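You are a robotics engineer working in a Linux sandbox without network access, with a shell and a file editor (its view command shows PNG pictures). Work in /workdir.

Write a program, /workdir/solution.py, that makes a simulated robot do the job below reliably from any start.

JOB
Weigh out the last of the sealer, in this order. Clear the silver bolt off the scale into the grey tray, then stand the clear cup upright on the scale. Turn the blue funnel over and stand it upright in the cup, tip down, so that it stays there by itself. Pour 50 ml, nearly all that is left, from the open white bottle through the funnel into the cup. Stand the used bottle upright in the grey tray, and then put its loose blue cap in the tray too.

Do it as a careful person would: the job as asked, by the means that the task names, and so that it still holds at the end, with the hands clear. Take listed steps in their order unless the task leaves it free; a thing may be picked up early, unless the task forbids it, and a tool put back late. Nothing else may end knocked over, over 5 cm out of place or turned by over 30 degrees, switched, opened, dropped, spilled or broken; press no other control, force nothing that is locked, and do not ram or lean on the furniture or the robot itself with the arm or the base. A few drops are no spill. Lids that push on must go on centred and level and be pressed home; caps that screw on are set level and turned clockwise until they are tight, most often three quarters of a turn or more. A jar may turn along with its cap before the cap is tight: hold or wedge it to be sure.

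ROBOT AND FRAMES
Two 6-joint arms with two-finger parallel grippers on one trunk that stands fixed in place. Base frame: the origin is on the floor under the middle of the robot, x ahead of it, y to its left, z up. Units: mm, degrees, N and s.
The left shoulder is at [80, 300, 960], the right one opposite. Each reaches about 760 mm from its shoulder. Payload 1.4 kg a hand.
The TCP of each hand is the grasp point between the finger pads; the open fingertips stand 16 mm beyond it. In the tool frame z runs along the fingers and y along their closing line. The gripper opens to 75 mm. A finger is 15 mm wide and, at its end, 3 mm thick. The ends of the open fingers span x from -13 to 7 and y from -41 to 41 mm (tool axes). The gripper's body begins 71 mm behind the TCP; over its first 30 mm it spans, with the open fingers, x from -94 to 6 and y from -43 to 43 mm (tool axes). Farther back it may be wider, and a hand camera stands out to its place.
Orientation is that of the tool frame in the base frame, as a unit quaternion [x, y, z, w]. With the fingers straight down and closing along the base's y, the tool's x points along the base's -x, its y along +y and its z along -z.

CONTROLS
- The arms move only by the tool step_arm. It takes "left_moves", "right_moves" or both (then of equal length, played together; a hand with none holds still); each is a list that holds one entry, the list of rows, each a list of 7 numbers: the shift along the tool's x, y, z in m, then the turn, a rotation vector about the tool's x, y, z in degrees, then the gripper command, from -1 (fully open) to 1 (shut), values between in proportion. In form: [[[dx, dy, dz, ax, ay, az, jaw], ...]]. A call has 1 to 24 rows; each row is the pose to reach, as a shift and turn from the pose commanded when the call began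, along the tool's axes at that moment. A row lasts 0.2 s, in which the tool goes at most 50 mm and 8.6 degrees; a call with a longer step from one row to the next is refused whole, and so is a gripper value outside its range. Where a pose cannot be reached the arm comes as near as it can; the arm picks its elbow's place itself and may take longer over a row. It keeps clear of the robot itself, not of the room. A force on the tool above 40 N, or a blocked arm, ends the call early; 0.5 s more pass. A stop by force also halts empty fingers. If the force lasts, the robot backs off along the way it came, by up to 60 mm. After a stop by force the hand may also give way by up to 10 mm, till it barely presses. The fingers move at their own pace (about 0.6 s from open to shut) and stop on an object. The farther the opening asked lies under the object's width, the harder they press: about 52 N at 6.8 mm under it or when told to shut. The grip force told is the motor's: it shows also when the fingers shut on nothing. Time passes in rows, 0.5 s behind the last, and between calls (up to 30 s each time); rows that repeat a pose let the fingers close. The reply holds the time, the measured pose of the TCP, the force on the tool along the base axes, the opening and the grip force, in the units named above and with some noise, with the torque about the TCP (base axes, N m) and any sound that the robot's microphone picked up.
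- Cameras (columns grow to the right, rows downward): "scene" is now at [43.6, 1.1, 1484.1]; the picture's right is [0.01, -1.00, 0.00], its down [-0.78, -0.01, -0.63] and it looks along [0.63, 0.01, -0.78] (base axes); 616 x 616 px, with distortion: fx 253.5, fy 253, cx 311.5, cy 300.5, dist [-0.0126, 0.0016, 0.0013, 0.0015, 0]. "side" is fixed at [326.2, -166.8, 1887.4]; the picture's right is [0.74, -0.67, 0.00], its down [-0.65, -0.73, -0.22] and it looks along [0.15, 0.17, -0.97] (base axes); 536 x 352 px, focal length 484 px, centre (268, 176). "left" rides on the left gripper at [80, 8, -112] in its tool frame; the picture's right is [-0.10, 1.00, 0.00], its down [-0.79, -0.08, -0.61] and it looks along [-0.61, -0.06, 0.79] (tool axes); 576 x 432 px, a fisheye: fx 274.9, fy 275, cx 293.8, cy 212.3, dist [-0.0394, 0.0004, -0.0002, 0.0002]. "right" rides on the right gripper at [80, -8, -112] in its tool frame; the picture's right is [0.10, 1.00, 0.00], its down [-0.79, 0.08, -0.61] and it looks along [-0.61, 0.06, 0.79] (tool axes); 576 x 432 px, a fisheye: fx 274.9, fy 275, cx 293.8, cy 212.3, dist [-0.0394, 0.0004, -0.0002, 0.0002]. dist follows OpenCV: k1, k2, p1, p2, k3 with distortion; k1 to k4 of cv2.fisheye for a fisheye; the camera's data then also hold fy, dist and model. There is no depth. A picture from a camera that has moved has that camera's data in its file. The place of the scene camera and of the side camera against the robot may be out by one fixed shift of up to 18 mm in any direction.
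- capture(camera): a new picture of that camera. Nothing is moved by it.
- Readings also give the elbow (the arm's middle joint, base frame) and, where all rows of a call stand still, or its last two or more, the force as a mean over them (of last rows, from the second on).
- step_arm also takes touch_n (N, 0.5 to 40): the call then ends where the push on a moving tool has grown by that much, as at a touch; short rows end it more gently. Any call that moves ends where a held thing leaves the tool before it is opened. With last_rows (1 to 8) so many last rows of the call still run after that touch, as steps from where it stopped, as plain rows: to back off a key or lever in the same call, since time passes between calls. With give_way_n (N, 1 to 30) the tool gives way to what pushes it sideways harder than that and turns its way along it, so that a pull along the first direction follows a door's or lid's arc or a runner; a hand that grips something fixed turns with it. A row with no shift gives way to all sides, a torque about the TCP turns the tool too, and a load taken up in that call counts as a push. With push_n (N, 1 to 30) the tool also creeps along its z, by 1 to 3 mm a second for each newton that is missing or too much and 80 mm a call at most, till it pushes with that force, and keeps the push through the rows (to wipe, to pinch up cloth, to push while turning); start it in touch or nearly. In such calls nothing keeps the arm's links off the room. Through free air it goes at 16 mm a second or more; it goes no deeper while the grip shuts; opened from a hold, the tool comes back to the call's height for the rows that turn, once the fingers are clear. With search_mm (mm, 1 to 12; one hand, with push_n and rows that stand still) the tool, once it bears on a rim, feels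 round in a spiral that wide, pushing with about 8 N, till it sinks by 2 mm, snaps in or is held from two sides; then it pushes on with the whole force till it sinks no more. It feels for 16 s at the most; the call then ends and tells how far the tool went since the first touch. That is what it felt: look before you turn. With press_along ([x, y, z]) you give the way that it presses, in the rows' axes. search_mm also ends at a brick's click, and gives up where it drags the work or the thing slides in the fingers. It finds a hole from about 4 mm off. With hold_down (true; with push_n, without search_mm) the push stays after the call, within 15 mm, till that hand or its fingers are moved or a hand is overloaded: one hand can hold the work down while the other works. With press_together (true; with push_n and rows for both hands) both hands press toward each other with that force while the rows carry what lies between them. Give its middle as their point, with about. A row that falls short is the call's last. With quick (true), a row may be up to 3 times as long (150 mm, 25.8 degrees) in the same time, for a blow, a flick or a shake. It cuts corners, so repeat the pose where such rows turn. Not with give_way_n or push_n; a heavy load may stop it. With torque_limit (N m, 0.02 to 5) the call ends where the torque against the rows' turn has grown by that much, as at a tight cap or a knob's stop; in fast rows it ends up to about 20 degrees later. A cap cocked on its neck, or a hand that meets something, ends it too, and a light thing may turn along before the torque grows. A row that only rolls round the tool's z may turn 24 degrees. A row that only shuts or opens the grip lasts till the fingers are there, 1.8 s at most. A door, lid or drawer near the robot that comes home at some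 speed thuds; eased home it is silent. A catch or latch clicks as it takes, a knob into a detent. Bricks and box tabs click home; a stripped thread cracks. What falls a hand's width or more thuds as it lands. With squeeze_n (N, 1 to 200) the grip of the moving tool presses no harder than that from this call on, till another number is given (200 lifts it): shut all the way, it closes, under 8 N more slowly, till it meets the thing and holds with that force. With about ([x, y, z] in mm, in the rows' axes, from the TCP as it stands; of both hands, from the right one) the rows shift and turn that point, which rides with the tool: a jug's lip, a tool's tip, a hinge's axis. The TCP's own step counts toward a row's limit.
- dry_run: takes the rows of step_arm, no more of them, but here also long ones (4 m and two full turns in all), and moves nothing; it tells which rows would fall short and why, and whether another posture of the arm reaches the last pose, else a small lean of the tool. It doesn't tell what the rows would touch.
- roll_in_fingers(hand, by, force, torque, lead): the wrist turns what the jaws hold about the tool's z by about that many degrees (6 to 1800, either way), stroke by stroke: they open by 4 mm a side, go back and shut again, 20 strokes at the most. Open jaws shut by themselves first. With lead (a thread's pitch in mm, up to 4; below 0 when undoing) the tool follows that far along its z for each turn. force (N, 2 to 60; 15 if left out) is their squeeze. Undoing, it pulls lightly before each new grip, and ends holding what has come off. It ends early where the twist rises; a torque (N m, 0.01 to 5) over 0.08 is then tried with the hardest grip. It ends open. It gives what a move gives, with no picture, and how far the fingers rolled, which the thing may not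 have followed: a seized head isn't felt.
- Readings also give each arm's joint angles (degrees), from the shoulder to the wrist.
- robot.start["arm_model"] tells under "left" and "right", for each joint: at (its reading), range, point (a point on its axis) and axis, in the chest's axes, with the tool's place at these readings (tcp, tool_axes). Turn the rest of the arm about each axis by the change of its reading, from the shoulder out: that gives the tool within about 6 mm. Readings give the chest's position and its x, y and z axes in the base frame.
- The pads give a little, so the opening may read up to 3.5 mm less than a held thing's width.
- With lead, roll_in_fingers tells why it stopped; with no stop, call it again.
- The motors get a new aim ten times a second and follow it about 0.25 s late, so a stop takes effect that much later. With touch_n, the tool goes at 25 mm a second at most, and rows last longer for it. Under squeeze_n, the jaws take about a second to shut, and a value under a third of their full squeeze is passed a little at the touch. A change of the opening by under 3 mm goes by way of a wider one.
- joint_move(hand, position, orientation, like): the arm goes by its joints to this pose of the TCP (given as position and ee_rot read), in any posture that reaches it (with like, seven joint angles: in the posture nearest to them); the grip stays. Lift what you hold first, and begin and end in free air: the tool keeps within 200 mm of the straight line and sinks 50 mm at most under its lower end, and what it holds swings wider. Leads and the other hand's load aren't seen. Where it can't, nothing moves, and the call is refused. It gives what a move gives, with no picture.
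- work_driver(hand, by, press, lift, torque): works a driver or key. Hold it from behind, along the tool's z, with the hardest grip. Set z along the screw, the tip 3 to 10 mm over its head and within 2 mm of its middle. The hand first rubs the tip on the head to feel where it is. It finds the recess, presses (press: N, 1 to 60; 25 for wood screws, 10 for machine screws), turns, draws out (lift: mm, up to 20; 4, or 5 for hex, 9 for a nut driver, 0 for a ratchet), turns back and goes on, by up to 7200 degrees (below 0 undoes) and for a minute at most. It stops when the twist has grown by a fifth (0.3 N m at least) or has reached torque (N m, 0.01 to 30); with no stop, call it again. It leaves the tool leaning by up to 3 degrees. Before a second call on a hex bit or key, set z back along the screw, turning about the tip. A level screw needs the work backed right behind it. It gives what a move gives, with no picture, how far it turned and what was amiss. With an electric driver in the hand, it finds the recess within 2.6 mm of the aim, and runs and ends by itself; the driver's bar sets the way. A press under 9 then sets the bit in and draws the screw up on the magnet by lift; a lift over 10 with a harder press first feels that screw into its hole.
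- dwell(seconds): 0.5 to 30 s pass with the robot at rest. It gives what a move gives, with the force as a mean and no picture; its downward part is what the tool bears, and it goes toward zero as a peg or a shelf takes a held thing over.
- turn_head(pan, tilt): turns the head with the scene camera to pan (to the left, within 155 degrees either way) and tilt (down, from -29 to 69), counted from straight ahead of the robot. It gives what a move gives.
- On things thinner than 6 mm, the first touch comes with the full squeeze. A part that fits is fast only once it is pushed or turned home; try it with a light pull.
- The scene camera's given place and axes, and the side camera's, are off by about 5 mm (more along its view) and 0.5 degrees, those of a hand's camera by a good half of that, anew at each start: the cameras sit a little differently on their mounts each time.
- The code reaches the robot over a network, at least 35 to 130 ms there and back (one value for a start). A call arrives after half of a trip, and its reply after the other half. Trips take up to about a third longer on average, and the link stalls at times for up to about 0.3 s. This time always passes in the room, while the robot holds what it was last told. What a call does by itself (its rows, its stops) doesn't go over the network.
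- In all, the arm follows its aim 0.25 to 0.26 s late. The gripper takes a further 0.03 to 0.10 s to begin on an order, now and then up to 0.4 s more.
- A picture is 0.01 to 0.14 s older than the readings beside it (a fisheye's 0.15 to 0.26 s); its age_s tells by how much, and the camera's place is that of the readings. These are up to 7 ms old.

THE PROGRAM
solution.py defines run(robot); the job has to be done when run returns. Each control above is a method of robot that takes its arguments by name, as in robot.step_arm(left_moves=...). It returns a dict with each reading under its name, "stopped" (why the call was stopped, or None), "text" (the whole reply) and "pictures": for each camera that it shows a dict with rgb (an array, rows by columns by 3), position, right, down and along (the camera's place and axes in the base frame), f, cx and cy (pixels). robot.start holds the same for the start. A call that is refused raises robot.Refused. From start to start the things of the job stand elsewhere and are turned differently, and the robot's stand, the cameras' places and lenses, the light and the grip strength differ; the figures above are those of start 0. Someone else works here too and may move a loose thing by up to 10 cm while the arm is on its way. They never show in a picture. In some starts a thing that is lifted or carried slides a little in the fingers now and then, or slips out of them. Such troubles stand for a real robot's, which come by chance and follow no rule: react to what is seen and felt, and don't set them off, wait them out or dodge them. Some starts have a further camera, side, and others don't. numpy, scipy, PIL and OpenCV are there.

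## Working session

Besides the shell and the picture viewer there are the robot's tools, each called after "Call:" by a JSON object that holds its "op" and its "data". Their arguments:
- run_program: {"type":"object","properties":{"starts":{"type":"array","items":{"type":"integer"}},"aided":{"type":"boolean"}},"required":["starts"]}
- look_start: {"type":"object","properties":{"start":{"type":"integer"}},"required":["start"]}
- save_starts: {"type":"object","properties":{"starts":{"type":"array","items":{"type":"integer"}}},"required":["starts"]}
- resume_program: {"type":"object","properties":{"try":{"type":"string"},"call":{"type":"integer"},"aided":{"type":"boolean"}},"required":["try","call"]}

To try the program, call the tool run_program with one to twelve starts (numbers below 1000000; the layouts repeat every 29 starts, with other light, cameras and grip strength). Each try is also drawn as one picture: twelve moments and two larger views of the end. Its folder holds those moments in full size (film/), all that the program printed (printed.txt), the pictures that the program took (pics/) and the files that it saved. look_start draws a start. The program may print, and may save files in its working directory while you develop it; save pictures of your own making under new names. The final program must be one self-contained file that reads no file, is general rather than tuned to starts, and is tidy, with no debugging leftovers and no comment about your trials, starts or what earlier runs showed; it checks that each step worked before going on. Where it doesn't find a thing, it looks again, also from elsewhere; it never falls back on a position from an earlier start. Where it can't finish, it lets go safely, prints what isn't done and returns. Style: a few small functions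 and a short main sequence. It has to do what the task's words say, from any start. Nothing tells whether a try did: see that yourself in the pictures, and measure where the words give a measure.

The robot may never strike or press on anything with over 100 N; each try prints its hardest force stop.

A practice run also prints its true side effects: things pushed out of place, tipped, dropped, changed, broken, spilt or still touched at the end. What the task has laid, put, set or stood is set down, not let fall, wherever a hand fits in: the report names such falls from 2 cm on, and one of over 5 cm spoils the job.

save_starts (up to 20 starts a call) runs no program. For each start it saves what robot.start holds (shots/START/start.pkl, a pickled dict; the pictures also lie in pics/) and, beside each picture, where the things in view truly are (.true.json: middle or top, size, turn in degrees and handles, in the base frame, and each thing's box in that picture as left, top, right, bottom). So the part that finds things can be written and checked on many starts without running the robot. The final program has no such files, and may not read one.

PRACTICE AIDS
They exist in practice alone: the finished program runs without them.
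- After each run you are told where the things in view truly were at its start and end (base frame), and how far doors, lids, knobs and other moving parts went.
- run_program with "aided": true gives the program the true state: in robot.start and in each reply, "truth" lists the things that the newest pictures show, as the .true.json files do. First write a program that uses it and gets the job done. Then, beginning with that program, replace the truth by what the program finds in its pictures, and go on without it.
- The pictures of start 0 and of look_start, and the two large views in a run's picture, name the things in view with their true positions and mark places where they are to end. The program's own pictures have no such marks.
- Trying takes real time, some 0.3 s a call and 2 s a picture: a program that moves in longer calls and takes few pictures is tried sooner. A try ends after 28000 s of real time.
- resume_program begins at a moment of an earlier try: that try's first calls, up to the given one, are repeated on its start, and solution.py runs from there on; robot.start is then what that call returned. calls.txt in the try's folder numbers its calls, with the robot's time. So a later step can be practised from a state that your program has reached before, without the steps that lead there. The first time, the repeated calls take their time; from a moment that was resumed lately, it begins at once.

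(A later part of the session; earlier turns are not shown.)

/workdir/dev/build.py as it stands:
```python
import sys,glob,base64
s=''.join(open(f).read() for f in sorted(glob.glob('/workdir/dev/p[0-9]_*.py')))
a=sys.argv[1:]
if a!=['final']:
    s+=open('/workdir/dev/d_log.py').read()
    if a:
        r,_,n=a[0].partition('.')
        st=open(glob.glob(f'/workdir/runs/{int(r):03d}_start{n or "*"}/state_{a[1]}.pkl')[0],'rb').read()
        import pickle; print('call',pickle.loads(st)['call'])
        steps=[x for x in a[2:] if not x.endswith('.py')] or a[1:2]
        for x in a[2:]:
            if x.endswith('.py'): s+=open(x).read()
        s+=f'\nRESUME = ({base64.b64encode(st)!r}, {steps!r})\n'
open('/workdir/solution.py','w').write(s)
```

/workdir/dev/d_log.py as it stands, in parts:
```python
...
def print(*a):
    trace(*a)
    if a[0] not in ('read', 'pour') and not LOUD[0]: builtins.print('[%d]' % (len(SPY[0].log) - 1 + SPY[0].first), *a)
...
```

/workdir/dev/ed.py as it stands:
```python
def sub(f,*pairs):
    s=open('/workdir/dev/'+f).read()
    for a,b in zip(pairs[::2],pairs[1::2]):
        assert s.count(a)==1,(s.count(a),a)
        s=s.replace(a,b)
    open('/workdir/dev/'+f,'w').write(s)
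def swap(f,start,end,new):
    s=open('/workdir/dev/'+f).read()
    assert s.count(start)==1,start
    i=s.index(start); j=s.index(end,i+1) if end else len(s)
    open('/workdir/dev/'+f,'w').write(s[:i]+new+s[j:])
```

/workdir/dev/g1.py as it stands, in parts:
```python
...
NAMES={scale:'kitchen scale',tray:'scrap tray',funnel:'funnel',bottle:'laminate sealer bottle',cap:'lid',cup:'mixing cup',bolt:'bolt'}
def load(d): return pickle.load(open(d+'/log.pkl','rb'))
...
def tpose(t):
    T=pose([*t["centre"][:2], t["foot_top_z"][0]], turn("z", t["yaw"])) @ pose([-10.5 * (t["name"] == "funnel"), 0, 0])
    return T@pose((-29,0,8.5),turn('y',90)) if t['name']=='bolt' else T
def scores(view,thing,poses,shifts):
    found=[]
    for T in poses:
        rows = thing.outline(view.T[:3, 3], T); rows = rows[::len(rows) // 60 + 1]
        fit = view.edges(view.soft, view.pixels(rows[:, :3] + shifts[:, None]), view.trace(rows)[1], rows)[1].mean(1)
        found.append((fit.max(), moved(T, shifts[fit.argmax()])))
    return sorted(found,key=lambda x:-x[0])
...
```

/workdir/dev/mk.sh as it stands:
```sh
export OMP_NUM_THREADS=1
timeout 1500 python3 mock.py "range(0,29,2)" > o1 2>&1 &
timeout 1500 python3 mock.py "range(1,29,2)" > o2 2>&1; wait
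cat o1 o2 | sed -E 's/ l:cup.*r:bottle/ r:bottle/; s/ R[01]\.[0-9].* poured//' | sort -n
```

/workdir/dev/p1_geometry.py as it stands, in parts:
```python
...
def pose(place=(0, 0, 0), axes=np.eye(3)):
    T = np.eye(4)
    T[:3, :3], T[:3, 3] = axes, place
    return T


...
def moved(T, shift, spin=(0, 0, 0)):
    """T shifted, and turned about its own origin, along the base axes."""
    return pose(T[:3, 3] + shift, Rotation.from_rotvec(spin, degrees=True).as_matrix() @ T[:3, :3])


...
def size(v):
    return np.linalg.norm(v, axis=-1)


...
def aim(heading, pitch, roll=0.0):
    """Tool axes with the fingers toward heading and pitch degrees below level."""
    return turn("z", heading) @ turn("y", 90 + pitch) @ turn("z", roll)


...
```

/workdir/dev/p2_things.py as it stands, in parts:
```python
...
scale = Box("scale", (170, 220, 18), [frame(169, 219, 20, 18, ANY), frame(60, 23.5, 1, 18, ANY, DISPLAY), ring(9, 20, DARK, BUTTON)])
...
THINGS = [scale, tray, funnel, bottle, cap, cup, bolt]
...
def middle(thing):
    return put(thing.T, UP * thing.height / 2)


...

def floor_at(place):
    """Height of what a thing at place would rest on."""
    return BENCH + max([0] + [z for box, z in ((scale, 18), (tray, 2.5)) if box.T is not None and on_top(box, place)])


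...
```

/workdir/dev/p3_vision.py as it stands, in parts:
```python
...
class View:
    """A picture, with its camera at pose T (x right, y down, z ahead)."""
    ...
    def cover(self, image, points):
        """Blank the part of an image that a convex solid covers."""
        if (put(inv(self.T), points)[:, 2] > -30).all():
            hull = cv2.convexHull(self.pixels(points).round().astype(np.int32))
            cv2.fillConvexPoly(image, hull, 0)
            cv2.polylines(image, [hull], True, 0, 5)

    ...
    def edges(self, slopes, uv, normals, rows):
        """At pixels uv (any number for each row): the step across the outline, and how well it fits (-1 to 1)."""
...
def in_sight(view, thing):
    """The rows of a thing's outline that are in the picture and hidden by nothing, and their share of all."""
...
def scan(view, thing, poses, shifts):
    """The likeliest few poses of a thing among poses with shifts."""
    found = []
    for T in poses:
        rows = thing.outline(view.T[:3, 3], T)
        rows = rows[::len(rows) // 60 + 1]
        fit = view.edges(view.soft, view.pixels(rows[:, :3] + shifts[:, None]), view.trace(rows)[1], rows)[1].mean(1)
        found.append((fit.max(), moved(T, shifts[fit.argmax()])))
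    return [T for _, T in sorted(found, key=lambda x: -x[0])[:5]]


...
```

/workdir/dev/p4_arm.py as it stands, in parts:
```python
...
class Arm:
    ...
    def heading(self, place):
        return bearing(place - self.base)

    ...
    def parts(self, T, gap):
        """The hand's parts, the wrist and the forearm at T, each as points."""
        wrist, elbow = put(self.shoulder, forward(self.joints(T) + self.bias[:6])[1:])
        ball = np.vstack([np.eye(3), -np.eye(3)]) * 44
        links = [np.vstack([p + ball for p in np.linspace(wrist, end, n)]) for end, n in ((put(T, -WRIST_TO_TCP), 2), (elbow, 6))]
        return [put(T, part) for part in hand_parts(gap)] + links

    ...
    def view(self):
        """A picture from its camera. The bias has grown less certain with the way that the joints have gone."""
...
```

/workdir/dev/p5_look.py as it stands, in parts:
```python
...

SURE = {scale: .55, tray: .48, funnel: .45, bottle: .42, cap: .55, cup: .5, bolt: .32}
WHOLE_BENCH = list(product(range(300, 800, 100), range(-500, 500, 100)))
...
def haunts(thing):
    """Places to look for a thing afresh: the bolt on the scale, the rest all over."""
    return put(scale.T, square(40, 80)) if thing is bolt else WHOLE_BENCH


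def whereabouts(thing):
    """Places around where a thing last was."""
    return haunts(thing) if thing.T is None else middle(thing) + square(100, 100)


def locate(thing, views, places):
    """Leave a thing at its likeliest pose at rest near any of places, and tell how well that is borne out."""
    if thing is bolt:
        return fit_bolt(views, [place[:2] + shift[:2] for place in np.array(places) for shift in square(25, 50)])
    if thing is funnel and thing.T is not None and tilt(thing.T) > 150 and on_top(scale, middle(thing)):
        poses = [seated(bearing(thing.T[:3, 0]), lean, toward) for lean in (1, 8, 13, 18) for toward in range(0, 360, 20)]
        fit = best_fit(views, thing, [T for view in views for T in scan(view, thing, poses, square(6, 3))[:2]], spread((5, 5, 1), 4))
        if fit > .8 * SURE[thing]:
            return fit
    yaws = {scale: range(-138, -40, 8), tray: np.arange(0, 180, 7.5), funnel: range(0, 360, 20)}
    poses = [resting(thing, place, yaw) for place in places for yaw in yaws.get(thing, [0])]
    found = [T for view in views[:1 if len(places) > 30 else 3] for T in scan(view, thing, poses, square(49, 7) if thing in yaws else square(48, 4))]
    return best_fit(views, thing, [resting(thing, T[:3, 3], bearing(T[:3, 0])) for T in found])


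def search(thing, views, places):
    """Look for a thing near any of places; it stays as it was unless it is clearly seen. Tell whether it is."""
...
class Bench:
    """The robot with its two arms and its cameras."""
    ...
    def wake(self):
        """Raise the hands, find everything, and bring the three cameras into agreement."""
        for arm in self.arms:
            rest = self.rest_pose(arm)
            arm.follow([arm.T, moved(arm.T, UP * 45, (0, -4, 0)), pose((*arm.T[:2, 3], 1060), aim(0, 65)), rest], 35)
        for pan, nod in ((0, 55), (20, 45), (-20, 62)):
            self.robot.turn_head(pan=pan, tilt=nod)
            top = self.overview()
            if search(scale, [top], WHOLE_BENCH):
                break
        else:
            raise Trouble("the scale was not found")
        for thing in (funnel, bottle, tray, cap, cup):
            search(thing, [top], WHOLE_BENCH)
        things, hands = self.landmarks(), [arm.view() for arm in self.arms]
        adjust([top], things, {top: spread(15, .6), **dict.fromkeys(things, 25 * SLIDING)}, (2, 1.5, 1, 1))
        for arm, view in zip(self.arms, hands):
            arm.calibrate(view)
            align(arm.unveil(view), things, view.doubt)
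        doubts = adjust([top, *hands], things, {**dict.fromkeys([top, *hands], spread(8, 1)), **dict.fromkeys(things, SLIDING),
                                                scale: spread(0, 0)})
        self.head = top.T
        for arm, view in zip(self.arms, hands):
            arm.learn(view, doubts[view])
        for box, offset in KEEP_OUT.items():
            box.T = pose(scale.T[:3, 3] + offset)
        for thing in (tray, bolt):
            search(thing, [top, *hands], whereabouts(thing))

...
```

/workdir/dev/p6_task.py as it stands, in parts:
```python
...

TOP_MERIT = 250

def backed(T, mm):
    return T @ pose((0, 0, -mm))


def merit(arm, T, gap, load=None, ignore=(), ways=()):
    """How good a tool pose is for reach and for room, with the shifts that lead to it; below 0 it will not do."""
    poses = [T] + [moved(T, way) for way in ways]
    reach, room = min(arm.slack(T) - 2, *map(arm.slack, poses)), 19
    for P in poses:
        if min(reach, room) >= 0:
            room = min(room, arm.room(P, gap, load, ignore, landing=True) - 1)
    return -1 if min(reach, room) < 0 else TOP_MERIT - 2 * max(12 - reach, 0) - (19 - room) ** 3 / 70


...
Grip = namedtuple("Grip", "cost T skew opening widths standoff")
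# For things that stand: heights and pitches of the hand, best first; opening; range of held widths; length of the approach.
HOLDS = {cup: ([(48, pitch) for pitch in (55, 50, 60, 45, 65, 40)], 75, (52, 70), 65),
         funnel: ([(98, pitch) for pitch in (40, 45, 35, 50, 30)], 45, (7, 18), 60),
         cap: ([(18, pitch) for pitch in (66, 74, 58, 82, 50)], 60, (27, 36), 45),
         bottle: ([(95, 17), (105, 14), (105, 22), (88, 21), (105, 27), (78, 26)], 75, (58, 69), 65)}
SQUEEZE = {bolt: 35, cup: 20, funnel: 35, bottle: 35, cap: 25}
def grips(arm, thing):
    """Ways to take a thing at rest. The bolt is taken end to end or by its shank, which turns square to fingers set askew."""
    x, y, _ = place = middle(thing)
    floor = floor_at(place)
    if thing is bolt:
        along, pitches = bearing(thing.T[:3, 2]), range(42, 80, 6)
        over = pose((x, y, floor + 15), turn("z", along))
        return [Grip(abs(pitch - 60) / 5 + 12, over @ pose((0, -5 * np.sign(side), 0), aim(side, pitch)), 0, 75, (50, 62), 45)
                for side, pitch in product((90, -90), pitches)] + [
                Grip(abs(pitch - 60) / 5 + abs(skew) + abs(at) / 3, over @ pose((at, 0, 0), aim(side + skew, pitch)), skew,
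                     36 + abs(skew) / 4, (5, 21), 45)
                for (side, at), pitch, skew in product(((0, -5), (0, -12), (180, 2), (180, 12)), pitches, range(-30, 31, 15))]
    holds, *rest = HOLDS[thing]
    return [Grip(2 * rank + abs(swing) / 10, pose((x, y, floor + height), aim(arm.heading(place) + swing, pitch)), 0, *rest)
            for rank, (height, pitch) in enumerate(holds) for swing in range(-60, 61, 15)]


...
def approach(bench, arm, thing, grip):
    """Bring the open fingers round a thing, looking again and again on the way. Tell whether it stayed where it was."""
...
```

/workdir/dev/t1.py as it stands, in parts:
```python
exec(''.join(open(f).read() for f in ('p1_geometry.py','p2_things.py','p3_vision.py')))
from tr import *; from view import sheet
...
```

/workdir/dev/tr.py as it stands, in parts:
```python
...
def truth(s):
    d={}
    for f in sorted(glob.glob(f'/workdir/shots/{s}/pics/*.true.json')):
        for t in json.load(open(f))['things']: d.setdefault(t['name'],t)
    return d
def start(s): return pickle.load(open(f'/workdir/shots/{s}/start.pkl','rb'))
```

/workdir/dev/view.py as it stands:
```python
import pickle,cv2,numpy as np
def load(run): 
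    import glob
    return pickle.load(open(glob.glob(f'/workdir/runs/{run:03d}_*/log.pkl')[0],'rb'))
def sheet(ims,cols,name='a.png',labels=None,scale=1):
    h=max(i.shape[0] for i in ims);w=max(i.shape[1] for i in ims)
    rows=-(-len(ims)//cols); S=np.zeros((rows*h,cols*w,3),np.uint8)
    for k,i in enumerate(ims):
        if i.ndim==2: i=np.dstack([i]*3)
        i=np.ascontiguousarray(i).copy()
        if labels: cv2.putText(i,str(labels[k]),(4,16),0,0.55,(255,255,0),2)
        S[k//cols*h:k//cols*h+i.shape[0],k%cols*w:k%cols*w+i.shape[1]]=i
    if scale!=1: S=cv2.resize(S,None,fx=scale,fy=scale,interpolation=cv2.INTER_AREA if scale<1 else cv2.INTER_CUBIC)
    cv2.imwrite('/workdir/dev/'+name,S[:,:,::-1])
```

View /workdir/dev/a.png

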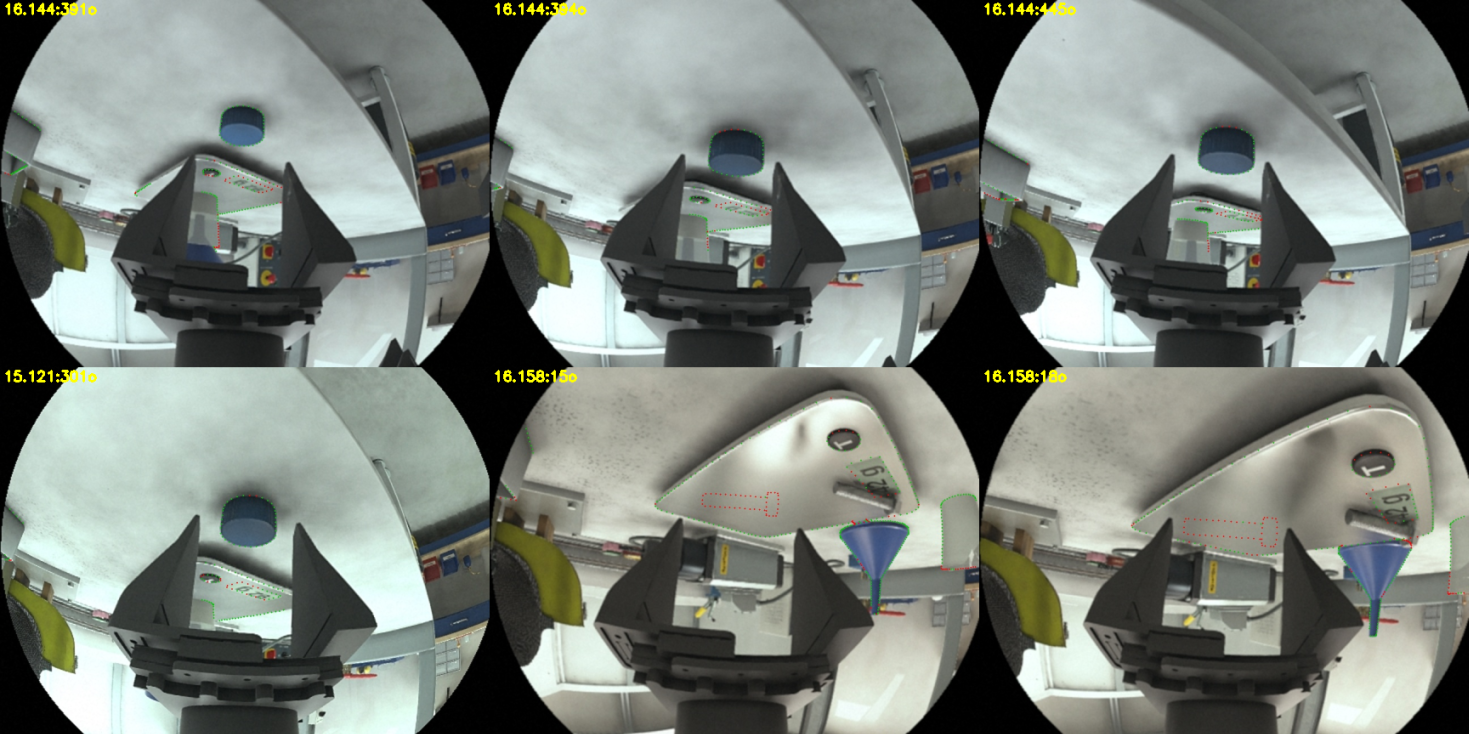

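```bash
cd /workdir/dev; python3 - <<'E'
from ed import *
sub('p3_vision.py','''        rows = rows[::len(rows) // 60 + 1]
        fit = view.edges(view.soft, view.pixels''','''        rows, slopes = rows[::len(rows) // 100 + 1], view.sharp if size((T - view.T)[:3, 3]) > 500 else view.soft
        fit = view.edges(slopes, view.pixels''')
sub('p5_look.py','for view in views[:1 if len(places) > 30 else 3] for','for view in views for','bottle: .42','bottle: .4')
sub('p6_task.py','cap: ([(18, pitch)','cap: ([(11, pitch)',
'''    holds, *rest = HOLDS[thing]
    return [Grip(2 * rank + abs(swing) / 10, pose((x, y, floor + height), aim(arm.heading(place) + swing, pitch)), 0, *rest)
''','''    holds, short, *rest = HOLDS[thing]
    return [Grip(2 * rank + abs(swing) / 10, backed(pose((x, y, floor + height), aim(arm.heading(place) + swing, pitch)), short), 0, *rest)
''',
'65, 40)], 75,','65, 40)], 0, 75,','50, 30)], 45,','50, 30)], 0, 45,','82, 50)], 60,','82, 50)], 8, 60,','(78, 26)], 75,','(78, 26)], 0, 75,',
'# For things that stand: heights and pitches of the hand, best first; opening; range of held widths; length of the approach.',
'# For things that stand: the heights to aim at and the pitches of the hand, best first; how far it stops short of its aim;\n# its opening; the range of held widths; the length of the approach.')
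E
ls ../shots | tr '\n' ' '; cat tr.py; nohup bash mk.sh > o3 2>&1 &
```

```text
0 1 10 11 12 13 14 15 16 17 18 19 2 20 21 22 23 24 25 26 27 28 29 3 30 31 32 33 34 35 36 37 38 39 4 5 6 7 8 9 import json,pickle,glob
def truth(s):
    d={}
    for f in sorted(glob.glob(f'/workdir/shots/{s}/pics/*.true.json')):
        for t in json.load(open(f))['things']: d.setdefault(t['name'],t)
    return d
def start(s): return pickle.load(open(f'/workdir/shots/{s}/start.pkl','rb'))
```

Call:
{"op": "save_starts", "data": {"starts": [200,201,202,203,204,205,206,207,208,209,210,211,212,213,214,215,216,217,218,219]}}

```text
shots/200: start.pkl, pics/000_scene.true.json, pics/000_right.true.json, pics/000_left.true.json, pics/000_side.true.json
shots/201: start.pkl, pics/000_scene.true.json, pics/000_right.true.json, pics/000_left.true.json, pics/000_side.true.json
shots/202: start.pkl, pics/000_scene.true.json, pics/000_right.true.json, pics/000_left.true.json, pics/000_side.true.json
shots/203: start.pkl, pics/000_scene.true.json, pics/000_right.true.json, pics/000_left.true.json, pics/000_side.true.json
shots/204: start.pkl, pics/000_scene.true.json, pics/000_right.true.json, pics/000_left.true.json, pics/000_side.true.json
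shots/205: start.pkl, pics/000_scene.true.json, pics/000_right.true.json, pics/000_left.true.json, pics/000_side.true.json
shots/206: start.pkl, pics/000_scene.true.json, pics/000_right.true.json, pics/000_left.true.json, pics/000_side.true.json
shots/207: start.pkl, pics/000_scene.true.json, pics/000_right.true.json, pics/000_left.true.json, pics/000_side.true.json
shots/208: start.pkl, pics/000_scene.true.json, pics/000_right.true.json, pics/000_left.true.json, pics/000_side.true.json
shots/209: start.pkl, pics/000_scene.true.json, pics/000_right.true.json, pics/000_left.true.json, pics/000_side.true.json
shots/210: start.pkl, pics/000_scene.true.json, pics/000_right.true.json, pics/000_left.true.json, pics/000_side.true.json
shots/211: start.pkl, pics/000_scene.true.json, pics/000_right.true.json, pics/000_left.true.json, pics/000_side.true.json
shots/212: start.pkl, pics/000_scene.true.json, pics/000_right.true.json, pics/000_left.true.json, pics/000_side.true.json
shots/213: start.pkl, pics/000_scene.true.json, pics/000_right.true.json, pics/000_left.true.json, pics/000_side.true.json
shots/214: start.pkl, pics/000_scene.true.json, pics/000_right.true.json, pics/000_left.true.json, pics/000_side.true.json
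shots/215: start.pkl, pics/000_scene.true.json, pics/000_right.true.json, pics/000_left.true.json, pics/000_side.true.json
shots/216: start.pkl, pics/000_scene.true.json, pics/000_right.true.json, pics/000_left.true.json, pics/000_side.true.json
shots/217: start.pkl, pics/000_scene.true.json, pics/000_right.true.json, pics/000_left.true.json, pics/000_side.true.json
shots/218: start.pkl, pics/000_scene.true.json, pics/000_right.true.json, pics/000_left.true.json, pics/000_side.true.json
shots/219: start.pkl, pics/000_scene.true.json, pics/000_right.true.json, pics/000_left.true.json, pics/000_side.true.json
```

```bash
cd /workdir/dev; sleep 420; cat o3 | cut -c1-330
```

```text
0 r:bolt p54 w13 r16 s16 -> r10 s29[ 1. 13.]; r:bottle p17 w64 r29 s22 pour 70 60 37 20 L1.0/395/38 poured 51 -> r17 s53[53. 26.]10 tray-load; r:cap p58 w32 r20 s66 -> r10 s25[-36. -14.]10 tray-f1; 154 699 27s
1 r:bolt p54 w56 r17 s29 -> r12 s36[ 27. -28.]13 tray-f2; r:bottle p17 w64 r27 s21 pour 60 60 40 20 L1.0/394/38 poured 51 -> r17 s47[53. 26.]11 tray-load; r:cap p66 w32 r20 s66 -> r11 s27[-37. -15.]11 tray-f1,13 bolt-f2; 147 673 36s
2 r:bolt p42 w13 r11 s13 -> r7 s37[ 2. -1.]7 tray-f2,9 tray-body; r:bottle p17 w64 r29 s21 pour 70 60 37 19 L1.0/395/38 poured 51 -> r17 s55[-51.  26.]12 tray-load; r:cap p58 w32 r20 s66 -> r5 s20[ 39. -28.]5 tray-f2,10 bolt-f1,11 tray-f1; 153 697 20s
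3 r:bolt p54 w13 r17 s44 -> r10 s69[-1. 13.]10 tray-f1,13 tray-body; r:bottle p22 w64 r52 s20 pour 80 55 34 28 L1.0/396/38 poured 51 -> r44 s46[52. 26.]12 tray-load; r:cap p66 w32 r21 s54 -> r8 s47[-54.   2.]8 tray-f2; 148 698 37s
4 r:bolt p42 w13 r16 s19 -> r15 s61[ 2. 12.]; r:bottle p17 w64 r27 s23 pour 60 60 40 24 L1.0/365/42 poured 51 -> r15 s33[-52.  26.]11 tray-load,15 tray-cam; r:cap p66 w32 r20 s66 -> r10 s57[51. -3.]10 tray-f2; 149 702 23s
5 r:bolt p48 w13 r16 s26 -> r11 s60[ 1. 14.]; r:bottle p17 w64 r29 s20 pour 70 55 39 11 L1.0/365/42 poured 50 -> r16 s40[53. 26.]11 tray-load; r:cap p50 w32 r20 s54 -> r9 s53[-49.  -0.]9 tray-f1,12 tray-body,14 bolt-f2; 150 698 32s
6 r:bolt p48 w13 r16 s35 -> r5 s54[  1. -13.]5 tray-f1,7 tray-body,10 tray-f2; r:bottle p17 w64 r30 s17 pour 70 55 39 11 L1.0/365/42 poured 50 -> r25 s46[ 53. -26.]11 tray-load,14 bolt-load; r:cap p58 w32 r20 s63 -> r7 s47[-37. -29.]7 tray-f2,9 bolt-f2,11 tray-f1,12 bottle-f2; 149 691 29s
7 l:bolt p60 w13 r16 s40 -> r13 s44; r:bolt p42 w13 r17 s18 -> r4 s49[-1. -1.]8 tray-f2,8 tray-body,12 tray-f1,12 clamp-f2; r:bottle p17 w64 r28 s41 pour 80 55 41 17 L1.0/365/42 poured 50 -> r23 s47[-53.  26.]11 tray-load,13 bolt-load; r:cap p58 w32 r20 s69 -> r10 s21[49. 15.]10 bolt-f2,11 tray-f1; 177 798 22s
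8 r:bolt p42 w13 r10 s20 -> r11 s30[-1. -1.]11 tray-f1,13 tray-body; r:bottle p22 w64 r51 s20 pour 80 60 32 19 L1.0/365/42 poured 50 -> r7 s63[52. 25.]7 tray-cam,11 tray-load; r:cap p66 w32 r20 s66 -> r12 s51[-55.  -0.]12 tray-f1; 149 690 24s
9 l:bolt p54 w13 r17 s14 -> r13 s53; r:bolt p54 w56 r17 s18 -> r6 s45[-28.  27.]6 tray-f2,13 tray-f1; r:bottle p17 w64 r29 s25 pour 80 55 39 16 L1.0/365/42 poured 50 -> r16 s50[-53. -26.]11 tray-load,14 bolt-load; r:cap p66 w32 r20 s57 -> r11 s37[37. 28.]11 bolt-f2; 178 808 27s
10 r:bolt p42 w13 r18 s25 -> r6 s30[-25.  27.]6 tray-f2,11 tray-cam; r:bottle p22 w64 r51 s27 pour 80 60 32 19 L1.0/365/42 poured 50 -> r6 s63[-53. -25.]6 tray-cam,10 tray-load,13 bolt-load; r:cap p66 w32 r20 s66 -> r11 s47[54.  3.]11 tray-f1; 149 689 34s
11 r:bolt p42 w13 r13 s37 -> r4 s44[-1. 27.]4 tray-f1,9 tray-f2,14 tray-load,15 clamp-body; r:bottle p17 w64 r29 s25 pour 70 55 39 23 L1.0/396/38 poured 50 -> r25 s46[-53.  26.]11 tray-load; r:cap p66 w32 r20 s66 -> r9 s30[51. 28.]9 tray-f1; 150 693 32s
12 r:bolt p42 w13 r18 s29 -> r9 s31[  1. -27.]9 tray-f1; r:bottle p17 w64 r29 s25 pour 70 60 38 20 L1.0/395/38 poured 51 -> r12 s58[-51.  26.]12 tray-load,12 tray-cam,15 bolt-load; r:cap p58 w32 r20 s66 -> r8 s23[ 54. -15.]8 tray-f2; 153 696 26s
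13 r:bolt p48 w56 r16 s18 -> r6 s47[24. 27.]6 tray-f1; r:bottle p17 w64 r29 s18 pour 80 55 39 15 L1.0/365/42 poured 50 -> r17 s48[ 51. -26.]11 tray-load; r:cap p58 w32 r20 s69 -> r10 s47[-54.   3.]10 tray-f2; 154 699 30s
14 r:bolt p54 w13 r17 s24 -> r11 s42[ -1. -14.]; r:bottle p17 w64 r29 s18 pour 70 55 39 16 L1.0/364/42 poured 50 -> r14 s47[-53. -26.]11 tray-load,14 tray-cam; r:cap p66 w32 r20 s66 -> r11 s26[36. 27.]11 tray-f1; 150 687 25s
15 r:bolt p54 w13 r17 s45 -> r10 s64[  1. -13.]10 tray-f2,13 tray-body; r:bottle p17 w64 r29 s21 pour 70 55 39 28 L1.0/365/42 poured 50 -> r20 s42[ 52. -26.]11 tray-load; r:cap p74 w32 r19 s57 -> r4 s32[-64. -29.]4 tray-f2,12 tray-f1,14 bottle-body; 150 705 40s
16 l:bolt p66 w13 r12 s45 -> r13 s31; r:bolt p42 w13 r17 s18 -> r16 s68[ 1. 13.]; r:bottle p17 w64 r29 s29 pour 70 60 38 25 L1.0/365/42 poured 51 -> r21 s42[53. 26.]11 tray-load; r:cap p74 w32 r20 s44 -> r13 s42[-36. -28.]13 bolt-f2; 178 793 28s
17 r:bolt p42 w13 r8 s19 -> r3 s22[15. 27.]14 tray-load; r:bottle p17 w64 r29 s22 pour 80 55 39 20 L1.0/365/42 poured 50 -> r13 s51[-38.  27.]11 tray-load,13 tray-cam; r:cap p58 w32 r20 s68 -> r5 s20[ 54. -28.]5 tray-f2,13 tray-f1; 153 695 26s
18 l:bolt p48 w13 r17 s21 -> r13 s47; r:bolt p42 w56 r16 s14 -> r6 s28[26. 29.]6 tray-f2,6 tray-f1,15 tray-body; r:bottle p17 w64 r29 s24 pour 90 60 37 11 L1.0/365/42 poured 50 -> r20 s54[-52.  27.]11 tray-load; r:cap p66 w32 r20 s43 -> r9 s30[ 40. -11.]9 tray-f1,10 bolt-f2; 177 791 27s
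19 l:bolt p48 w13 r17 s15 -> r13 s56; r:bolt p42 w13 r15 s9 -> r9 s23[-26.  27.]9 tray-cam,14 tray-f2; r:bottle p22 w64 r51 s21 pour 80 60 32 19 L1.0/364/42 poured 50 -> r7 s60[-53. -25.]7 tray-cam,10 tray-load; r:cap p66 w32 r20 s66 -> r12 s44[54.  2.]12 tray-f1; 172 777 27s
20 r:bolt p54 w13 r17 s46 -> r12 s63[ -2. -14.]; r:bottle p17 w64 r27 s18 pour 70 55 51 18 L1.0/396/38 poured 50 -> r15 s40[-53. -26.]11 tray-load,15 tray-cam; r:cap p66 w32 r21 s54 -> r11 s46[36. 14.]11 bolt-f2,12 tray-f1; 147 678 31s
21 l:bolt p48 w56 r16 s14 -> r12 s63; r:bolt p54 w13 r17 s18 -> r11 s49[-2. 13.]11 tray-f2,13 tray-body; r:bottle p17 w64 r29 s19 pour 80 55 39 15 L1.0/365/42 poured 50 -> r25 s45[-53.  26.]11 tray-load; r:cap p58 w32 r20 s69 -> r8 s43[37. 16.]8 bolt-f2,12 tray-f1,12 bottle-f2,13 bottle-body; 178 808 27s
22 r:bolt p42 w13 r5 s18 -> r9 s33[-15. -26.]9 tray-cam; r:bottle p17 w64 r29 s23 pour 70 55 40 12 L1.0/365/42 poured 50 -> r18 s52[ 51. -26.]11 tray-load; r:cap p58 w32 r20 s63 -> r8 s46[-41.  29.]8 tray-f2,10 tray-f1; 149 691 23s
23 r:bolt p54 w56 r16 s16 -> r12 s47[ 28. -27.]13 tray-f2; r:bottle p17 w64 r30 s15 pour 60 55 39 23 L1.0/396/38 poured 50 -> r14 s40[53. 26.]11 tray-load,14 tray-cam; r:cap p66 w32 r21 s54 -> r8 s38[-36. -13.]8 bolt-f2,14 tray-f1; 146 677 29s
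24 r:bolt p54 w13 r17 s15 -> r11 s30[-14.  12.]12 tray-f1,12 tray-body; r:bottle p17 w64 r27 s20 pour 80 55 51 19 L1.0/365/42 poured 51 -> r19 s34[39. 25.]13 tray-load; r:cap p58 w32 r20 s53 -> r8 s69[-55.  -2.]8 tray-f2,9 tray-f1; 150 699 42s
25 r:bolt p42 w13 r17 s12 -> r15 s50[ -0. -11.]; r:bottle p17 w64 r30 s16 pour 70 55 39 23 L1.0/396/38 poured 50 -> r26 s39[ 52. -25.]11 tray-load; r:cap p58 w32 r20 s55 -> r13 s38[-51.   2.]13 tray-f2; 149 692 34s
26 l:bolt p48 w13 r16 s14 -> r14 s58; r:bolt p42 w13 r15 s8 -> r2 s54[53. 40.]2 tray-f2,10 tray-load; r:bottle p22 w64 r51 s23 pour 80 60 32 19 L1.0/365/42 poured 50 -> r20 s63[-13.  27.]11 bolt-load,12 tray-load,14 clamp-load; r:cap p50 w32 r20 s54 -> r-0 s66[ 42. -11.]-0 tray-f2,1 tray-f1,8 bottle-body,12 tray-body; 174 797 30
27 r:bolt p54 w13 r17 s48 -> r7 s60[-13.  40.]7 tray-cam,8 tray-f2,13 tray-body; r:bottle p22 w64 r51 s22 pour 70 60 32 32 L1.0/396/38 poured 51 -> r23 s52[-39. -25.]13 tray-load; r:cap p58 w32 r21 s45 -> r7 s67[55. -1.]7 tray-f2,10 tray-f1; 148 688 45s
28 l:bolt p48 w13 r16 s22 -> r14 s56; r:bolt p54 w13 r16 s16 -> r15 s31[-15.  14.]; r:bottle p17 w64 r29 s18 pour 70 55 39 11 L1.0/365/42 poured 50 -> r13 s47[-53. -26.]11 tray-load,13 tray-cam; r:cap p58 w32 r20 s63 -> r6 s45[36. 14.]6 tray-f1,9 bolt-f2; 173 789 35s
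```

```bash
cd /workdir/dev; python3 - <<'E'
from ed import *
sub('p6_task.py','TOP_MERIT = 250','TOP_MERIT = 400','*map(arm.slack, poses)), 19','*map(arm.slack, poses)), 23','landing=True) - 1)','landing=True) + 3)','(19 - room) ** 3','(23 - room) ** 3')
E
cat > g4.py <<'E'
from g1 import *
from tr import *
class R: pass
for n in (list(range(200,220))+list(range(0,40)))[int(sys.argv[1])::2]:
    r=R(); r.start=start(n); tt=truth(n)
    for t in THINGS: t.T,t.lost=None,True
    b=Bench(r); v=View(r.start['pictures']['scene'])
    for arm in b.arms:
        for part in arm.parts(arm.T,arm.gap): v.cover(v.open,part)
    o=[]; off=0
    for t in (scale,funnel,bottle,tray,cap,cup):
        if NAMES[t] not in tt: continue
        f=locate(t,[v],WHOLE_BENCH); T0=tpose(tt[NAMES[t]]); e=(t.T-T0)[:3,3]-off
        if t is scale: off=e; e=0*e
        if size(e)>35: t.T=moved(T0,off)
        sh=in_sight(v,t)[1]
        if size(e)>35 or f<SURE[t]+.03: o.append(f'{t.name} {f:.2f} e{size(e):.0f} vis{sh:.1f}')
    if o: print(n,*o,flush=True)
E
export OMP_NUM_THREADS=1; (timeout 570 python3 g4.py 0 >o1 2>&1 & timeout 570 python3 g4.py 1 >o2 2>&1; wait); cat o1 o2 | sort -n
```

```text
3 tray 0.39 e494 vis0.5
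5 tray 0.43 e389 vis0.5
8 tray 0.50 e18 vis0.6
9 tray 0.62 e48 vis0.5
10 tray 0.50 e33 vis0.8
11 bottle 0.40 e7 vis1.0 tray 0.38 e442 vis0.5
15 tray 0.36 e492 vis0.5
17 tray 0.48 e11 vis1.0
25 tray 0.36 e392 vis0.1
26 tray 0.40 e492 vis0.5
27 tray 0.40 e529 vis0.4
28 tray 0.43 e495 vis0.5
29 cup 0.51 e3 vis1.0
32 tray 0.44 e533 vis0.5
34 tray 0.40 e390 vis0.5
38 tray 0.66 e44 vis0.5
39 tray 0.39 e32 vis0.8
200 tray 0.38 e527 vis0.5
201 tray 0.44 e530 vis0.3
202 tray 0.31 e386 vis0.5
206 tray 0.37 e492 vis0.5
208 tray 0.35 e382 vis0.4
212 tray 0.70 e49 vis0.5 cup 0.65 e376 vis0.9
213 tray 0.48 e31 vis0.8
214 tray 0.40 e356 vis0.4
217 tray 0.50 e17 vis1.0
218 tray 0.43 e533 vis0.5
```

```bash
cd /workdir/dev; python3 - <<'E'
from tr import *
from view import sheet
import cv2
sheet([start(n)['pictures']['scene']['rgb'][150:420,100:520] for n in (212,29,11,217)],2,labels=['212','29','11','217'],scale=1.7); print('ok')
E
```

```text
ok
```

View /workdir/dev/a.png

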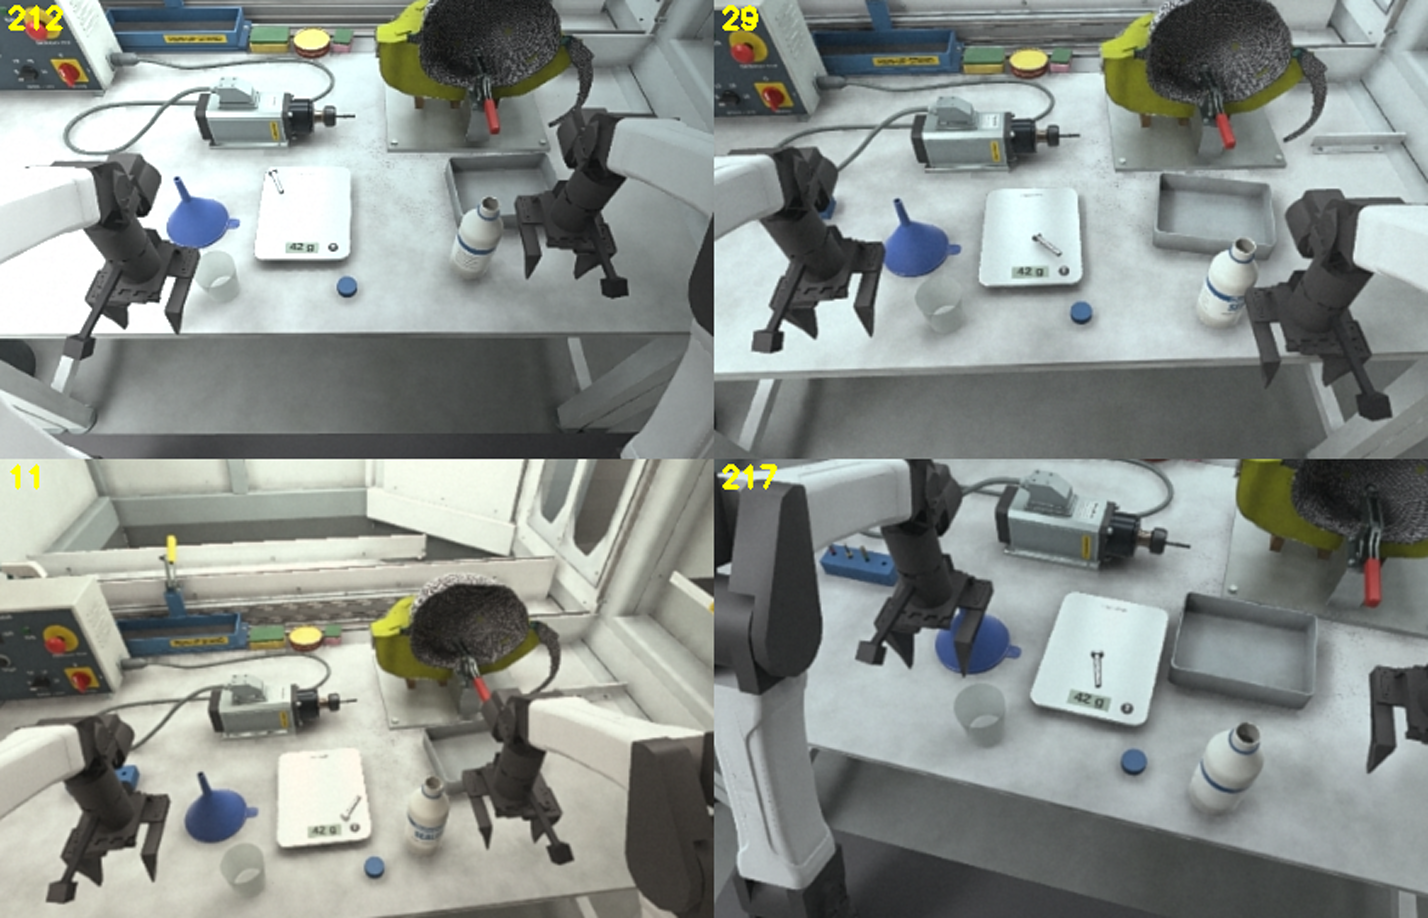

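```bash
cd /workdir/dev; python3 - <<'E'
from ed import *
sub('p2_things.py','''def floor_at(place):''','''def off_limits(places):
    """Which places lie among the machines or beyond the front of the bench."""
    ahead = places[..., 0] - scale.T[0, 3]
    return (ahead < -235) | (ahead > 165)


def floor_at(place):''')
sub('p3_vision.py','''        found.append((fit.max()''','''        fit -= thing is not scale and off_limits(T[:3, 3] + shifts)
        found.append((fit.max()''')
sub('p5_look.py','''        for thing in (tray, bolt):
            search(thing, [top, *hands], whereabouts(thing))''','''        for thing in (bottle, tray, cap, cup, bolt):
            search(thing, [top, *hands], haunts(thing))''')
E
cat > g5.py <<'E'
from g1 import *
class Replay:
    class Refused(Exception): pass
    def __init__(s,L):
        s.L=L[:9]; s.i=0
        for _,_,r in s.L:
            for p in (r.get('pictures') or {}).values():
                if p['rgb'].ndim<3: p['rgb']=cv2.imdecode(p['rgb'],1)
        s.start=L[0][2]
    def __getattr__(s,n):
        def f(**k):
            s.i+=1; assert s.L[s.i][0]==n; return s.L[s.i][2]
        return f
_bf=best_fit; G={}
def best_fit(views,thing,poses,*a):
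    if len(views)<3: return _bf(views,thing,poses,*a)
    r=[(_bf(views,thing,[T],*a),thing.T) for T in poses]; f,thing.T=max(r,key=lambda x:x[0])
    G[thing]=(f,max([0]+[x for x,T in r if size((T-thing.T)[:3,3])>20])); return f
for d in sorted(glob.glob(sys.argv[2]))[int(sys.argv[1])::2]:
    L=load(d); tt={t['name']:t for x in L[:9] for t in x[2].get('truth') or []}
    for t in THINGS: t.T,t.lost=None,True
    t0=time.time(); b=Bench(Replay(L)); b.wake(); off=middle(scale)-tt[NAMES[scale]]['centre']
    print(d[8:],*['%s %.2f/%.2f e%.0f'%(t.name[:3],*G.get(t,(0,0)),size(middle(t)-tt[NAMES[t]]['centre']-off)) if t.T is not None else t.name+' NONE' for t in (bottle,tray,cap,cup,bolt)],'%.0fs'%(time.time()-t0),flush=True)
E
export OMP_NUM_THREADS=1; (timeout 570 python3 g5.py 0 '../runs/01[456]_*' >o1 2>&1 & timeout 570 python3 g5.py 1 '../runs/01[456]_*' >o2 2>&1; wait); cat o1 o2 | sort -n | sed 's/0.00\/0.00//; s/0\././g'
```

```text
014_start10 bot  e1 tra .00/.00 e2 cap .00/.00 e1 cup .00/.00 e1 bol .00/.00 e1 24s
014_start12 bot  e2 tra .00/.00 e2 cap .00/.00 e1 cup .00/.00 e2 bol .00/.00 e9 31s
014_start14 bot  e1 tra .00/.00 e3 cap .00/.00 e0 cup .00/.00 e1 bol .00/.00 e2 29s
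014_start17 bot  e1 tra .00/.00 e1 cap .00/.00 e1 cup .00/.00 e1 bol .00/.00 e1 28s
014_start18 bot  e1 tra .00/.00 e1 cap .00/.00 e0 cup .00/.00 e1 bol .00/.00 e3 29s
014_start2 bot  e3 tra .00/.00 e6 cap .00/.00 e1 cup .00/.00 e3 bol .00/.00 e4 32s
014_start20 bot  e3 tra .00/.00 e3 cap .00/.00 e2 cup .00/.00 e3 bol .00/.00 e3 29s
014_start24 bot  e3 tra .00/.00 e3 cap .00/.00 e1 cup .00/.00 e1 bol .00/.00 e1 27s
014_start26 bot  e2 tra .00/.00 e8 cap .00/.00 e2 cup .00/.00 e2 bol .00/.00 e7 29s
014_start3 bot  e2 tra .00/.00 e4 cap .00/.00 e1 cup .00/.00 e1 bol .00/.00 e4 30s
014_start4 bot  e1 tra .00/.00 e2 cap .00/.00 e0 cup .00/.00 e1 bol .00/.00 e8 32s
014_start60 bot  e1 tra .00/.00 e3 cap .00/.00 e0 cup .00/.00 e2 bol .00/.00 e5 31s
015_start116 bot  e2 tra .00/.00 e2 cap .00/.00 e1 cup .00/.00 e2 bol .00/.00 e4 30s
015_start117 bot  e5 tra .00/.00 e4 cap .00/.00 e3 cup .00/.00 e3 bol .00/.00 e2 29s
015_start121 bot  e1 tra .00/.00 e2 cap .00/.00 e0 cup .00/.00 e1 bol .00/.00 e1 32s
015_start122 bot  e2 tra .00/.00 e4 cap .00/.00 e1 cup .00/.00 e2 bol .00/.00 e3 30s
015_start123 bot  e2 tra .00/.00 e2 cap .00/.00 e1 cup .00/.00 e2 bol .00/.00 e4 33s
015_start124 bot  e1 tra .00/.00 e2 cap .00/.00 e0 cup .00/.00 e1 bol .00/.00 e2 28s
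015_start125 bot  e1 tra .00/.00 e1 cap .00/.00 e1 cup .00/.00 e1 bol .00/.00 e9 29s
015_start127 bot  e1 tra .00/.00 e3 cap .00/.00 e1 cup .00/.00 e1 bol .00/.00 e3 33s
015_start129 bot  e1 tra .00/.00 e3 cap .00/.00 e1 cup .00/.00 e1 bol .00/.00 e2 34s
015_start131 bot  e1 tra .00/.00 e2 cap .00/.00 e0 cup .00/.00 e1 bol .00/.00 e2 31s
015_start132 bot  e2 tra .00/.00 e3 cap .00/.00 e1 cup .00/.00 e2 bol .00/.00 e6 27s
015_start135 bot  e2 tra .00/.00 e2 cap .00/.00 e2 cup .00/.00 e2 bol .00/.00 e6 28s
016_start125 bot  e2 tra .00/.00 e2 cap .00/.00 e1 cup .00/.00 e1 bol .00/.00 e11 29s
016_start137 bot  e3 tra .00/.00 e6 cap .00/.00 e2 cup .00/.00 e2 bol .00/.00 e18 29s
016_start138 bot  e4 tra .00/.00 e2 cap .00/.00 e2 cup .00/.00 e2 bol .00/.00 e5 34s
016_start139 bot  e1 tra .00/.00 e2 cap .00/.00 e2 cup .00/.00 e1 bol .00/.00 e9 31s
016_start141 bot  e0 tra .00/.00 e3 cap .00/.00 e0 cup .00/.00 e2 bol .00/.00 e1 29s
016_start143 bot  e1 tra .00/.00 e4 cap .00/.00 e1 cup .00/.00 e1 bol .00/.00 e6 31s
016_start144 bot  e1 tra .00/.00 e2 cap .00/.00 e1 cup .00/.00 e1 bol .00/.00 e9 26s
016_start146 bot  e0 tra .00/.00 e1 cap .00/.00 e0 cup .00/.00 e1 bol .00/.00 e2 26s
016_start147 bot  e1 tra .00/.00 e4 cap .00/.00 e0 cup .00/.00 e2 bol .00/.00 e3 26s
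016_start154 bot  e1 tra .00/.00 e2 cap .00/.00 e1 cup .00/.00 e1 bol .00/.00 e6 27s
016_start158 bot  e1 tra .00/.00 e3 cap .00/.00 e1 cup .00/.00 e2 bol .00/.00 e4 29s
016_start163 bot  e1 tra .00/.00 e3 cap .00/.00 e0 cup .00/.00 e2 bol .00/.00 e3 30s
```

```bash
cd /workdir/dev; python3 ev.py 16 | cut -c1-520 | sed 's/|STAND_CUP l+cup(6.) |STAND_FUNNEL l+funnel(1.)//; s/r+funnel(.) |SEAT_FUNNEL//; s/|POUR r+bottle(6.)//; s/ cup \[.*//' | grep .; OMP_NUM_THREADS=1 timeout 200 python3 mock.py "[26]" | cut -c1-500; python3 build.py
```

```text
start125 |CLEAR_BOLT l+bolt(8) [25]bolt[1,-2,0] r+bolt(56) [55]bolt[-2,1,-1] [65]boltv[-1,-4,-1] t16>0 [65]tray[2,-5,0] [66]bolt[-2,0,0] [66]tray[-2,0,0]    |STOW_BOTTLE |STOW_CAP r+cap(32) [363]cap[-1,2,0] [374]bottle[2,1,0] END funnel 179.0
start137  END funnel 0.0
start138 |CLEAR_BOLT r+bolt(8) [22]bolt[2,1,0] [33]boltv[-1,-1,-3] t7>0 [34]bolt[-3,0,0] |STAND_CUP l+cup(62) [53]cup[0,2,0] |STAND_FUNNEL l+funnel(16)   |STOW_BOTTLE [293]bottlev[2,0,0] |STOW_CAP r+cap(32) END funnel 179.0
start139 |CLEAR_BOLT r+bolt(57)    |STOW_BOTTLE |STOW_CAP r+cap(33) END funnel 179.0
start141 |CLEAR_BOLT r+bolt(57) [35]boltv[-1,3,0] [35]tray[-1,4,0] [36]bolt[-2,1,0] [36]tray[-2,0,0]  [81]funnel[0,-2,1]   |STOW_BOTTLE [330]bottlev[2,0,0] |STOW_CAP r+cap(33) [357]cap[-1,2,0] [366]bolt[-3,-2,0] [366]tray[-3,-3,0] [366]bottle[-2,-3,0] [366]capv[-3,-3,0] END funnel 179.0
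start143 |CLEAR_BOLT r+bolt(8) [24]bolt[1,-2,0] t0>3 [34]boltv[1,-1,0] t4>0 [34]tray[1,-2,0]   [121]funnelv[2,1,-2]  |STOW_BOTTLE [319]bottlev[0,2,-1] t2>0 |STOW_CAP r+cap(32) END funnel 180.0
start144 |CLEAR_BOLT l+bolt(8) [24]bolt[-1,-1,0] t0>2 [37]boltv[0,0,0] t2>0 r+bolt(8) [54]bolt[2,0,0] t0>4 [68]boltv[-5,4,-8] t16>60 |STAND_CUP [79]cup[36,37,0] l+cup(61) |STAND_FUNNEL l+funnel(17) [130]funnel[0,2,1]  [164]funnelv[-3,6,-1] t178>175 [165]funnel[-3,-1,0] t175>173 [166]funnel[-4,-6,0] t173>170  [186]bottle[2,-3,0] [232]funnel[0,-2,0] |STOW_BOTTLE [374]bottlev[4,0,-1] t2>0 |STOW_CAP r+cap(0) [396]cap[-5,-10,0] |STOW_CAP r+cap(10) [422]cap[-23,-25,0] |STOW_CAP r
start146 |CLEAR_BOLT r+bolt(57) [20]bolt[0,3,0] [29]boltv[-2,0,-1] t16>0   [114]funnelv[-1,2,0] t178>180  |STOW_BOTTLE |STOW_CAP r+cap(32) [314]cap[-2,2,0] END funnel 180.0
start147 |CLEAR_BOLT r+bolt(8) [21]bolt[3,-2,1] t0>2 [38]boltv[0,0,-1] t3>0 [39]bolt[-2,-1,0] |STAND_CUP l+cup(61) [57]cup[1,-3,1] |STAND_FUNNEL l+funnel(16)   |STOW_BOTTLE |STOW_CAP r+cap(32) [351]bolt[-2,3,0] [351]tray[-2,4,0] [351]bottle[-2,4,0] [351]capv[-2,4,-1] END funnel 179.0
start154 |CLEAR_BOLT l+bolt(9) [24]bolt[2,-1,0] r+bolt(56) [65]boltv[-2,0,-1] t16>0 |STAND_CUP l+cup(61) [84]cup[0,-2,0] [95]cupv[0,0,-1] t2>0 |STAND_FUNNEL l+funnel(16)  [150]funnelv[0,2,-1]  |STOW_BOTTLE |STOW_CAP r+cap(33) END funnel 180.0
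start158 |CLEAR_BOLT [13]bolt[-87,49,0] r+bolt(0) |CLEAR_BOLT r+bolt(57) [63]boltv[-2,0,-1] t16>0    |STOW_BOTTLE |STOW_CAP r+cap(33) END funnel 179.0
start163 |CLEAR_BOLT [13]bolt[-67,-65,0] l+bolt(57) [30]bolt[0,2,0] r+bolt(9) [60]bolt[-2,1,0] [69]boltv[0,0,-3] t8>0   [156]cup[2,2,0] [157]funnelv[-2,0,0] t179>176 [158]funnel[4,1,0] t176>180  |STOW_BOTTLE |STOW_CAP r+cap(32) [368]cap[3,0,0] [378]bolt[2,2,0] [378]tray[3,3,0] [378]bottle[4,3,0] [378]capv[4,3,0] [379]cap[-5,-1,0] END funnel 180.0
26 l:bolt p48 w13 r16 s14 -> r14 s58; r:bolt p42 w13 r15 s8 -> r2 s54[53. 40.]2 tray-f2,10 tray-load; l:cup p55 w61 r51 s45 -> r42 s28; l:funnel p40 w12 r60 s64 r:funnel p12 w7 r24 s47 -> r23 s47; -> r25 s50; r:bottle p22 w64 r51 s23 pour 80 60 32 19 L1.0/365/42 poured 50 -> r20 s63[-13.  27.]11 bolt-load,12 tray-load,14 clamp-load; r:cap p50 w32 r20 s54 -> r-0 s66[ 42. -11.]-0 tray-f2,1 tray-f1,8 bottle-body,12 tray-body; 174 797 50s
```

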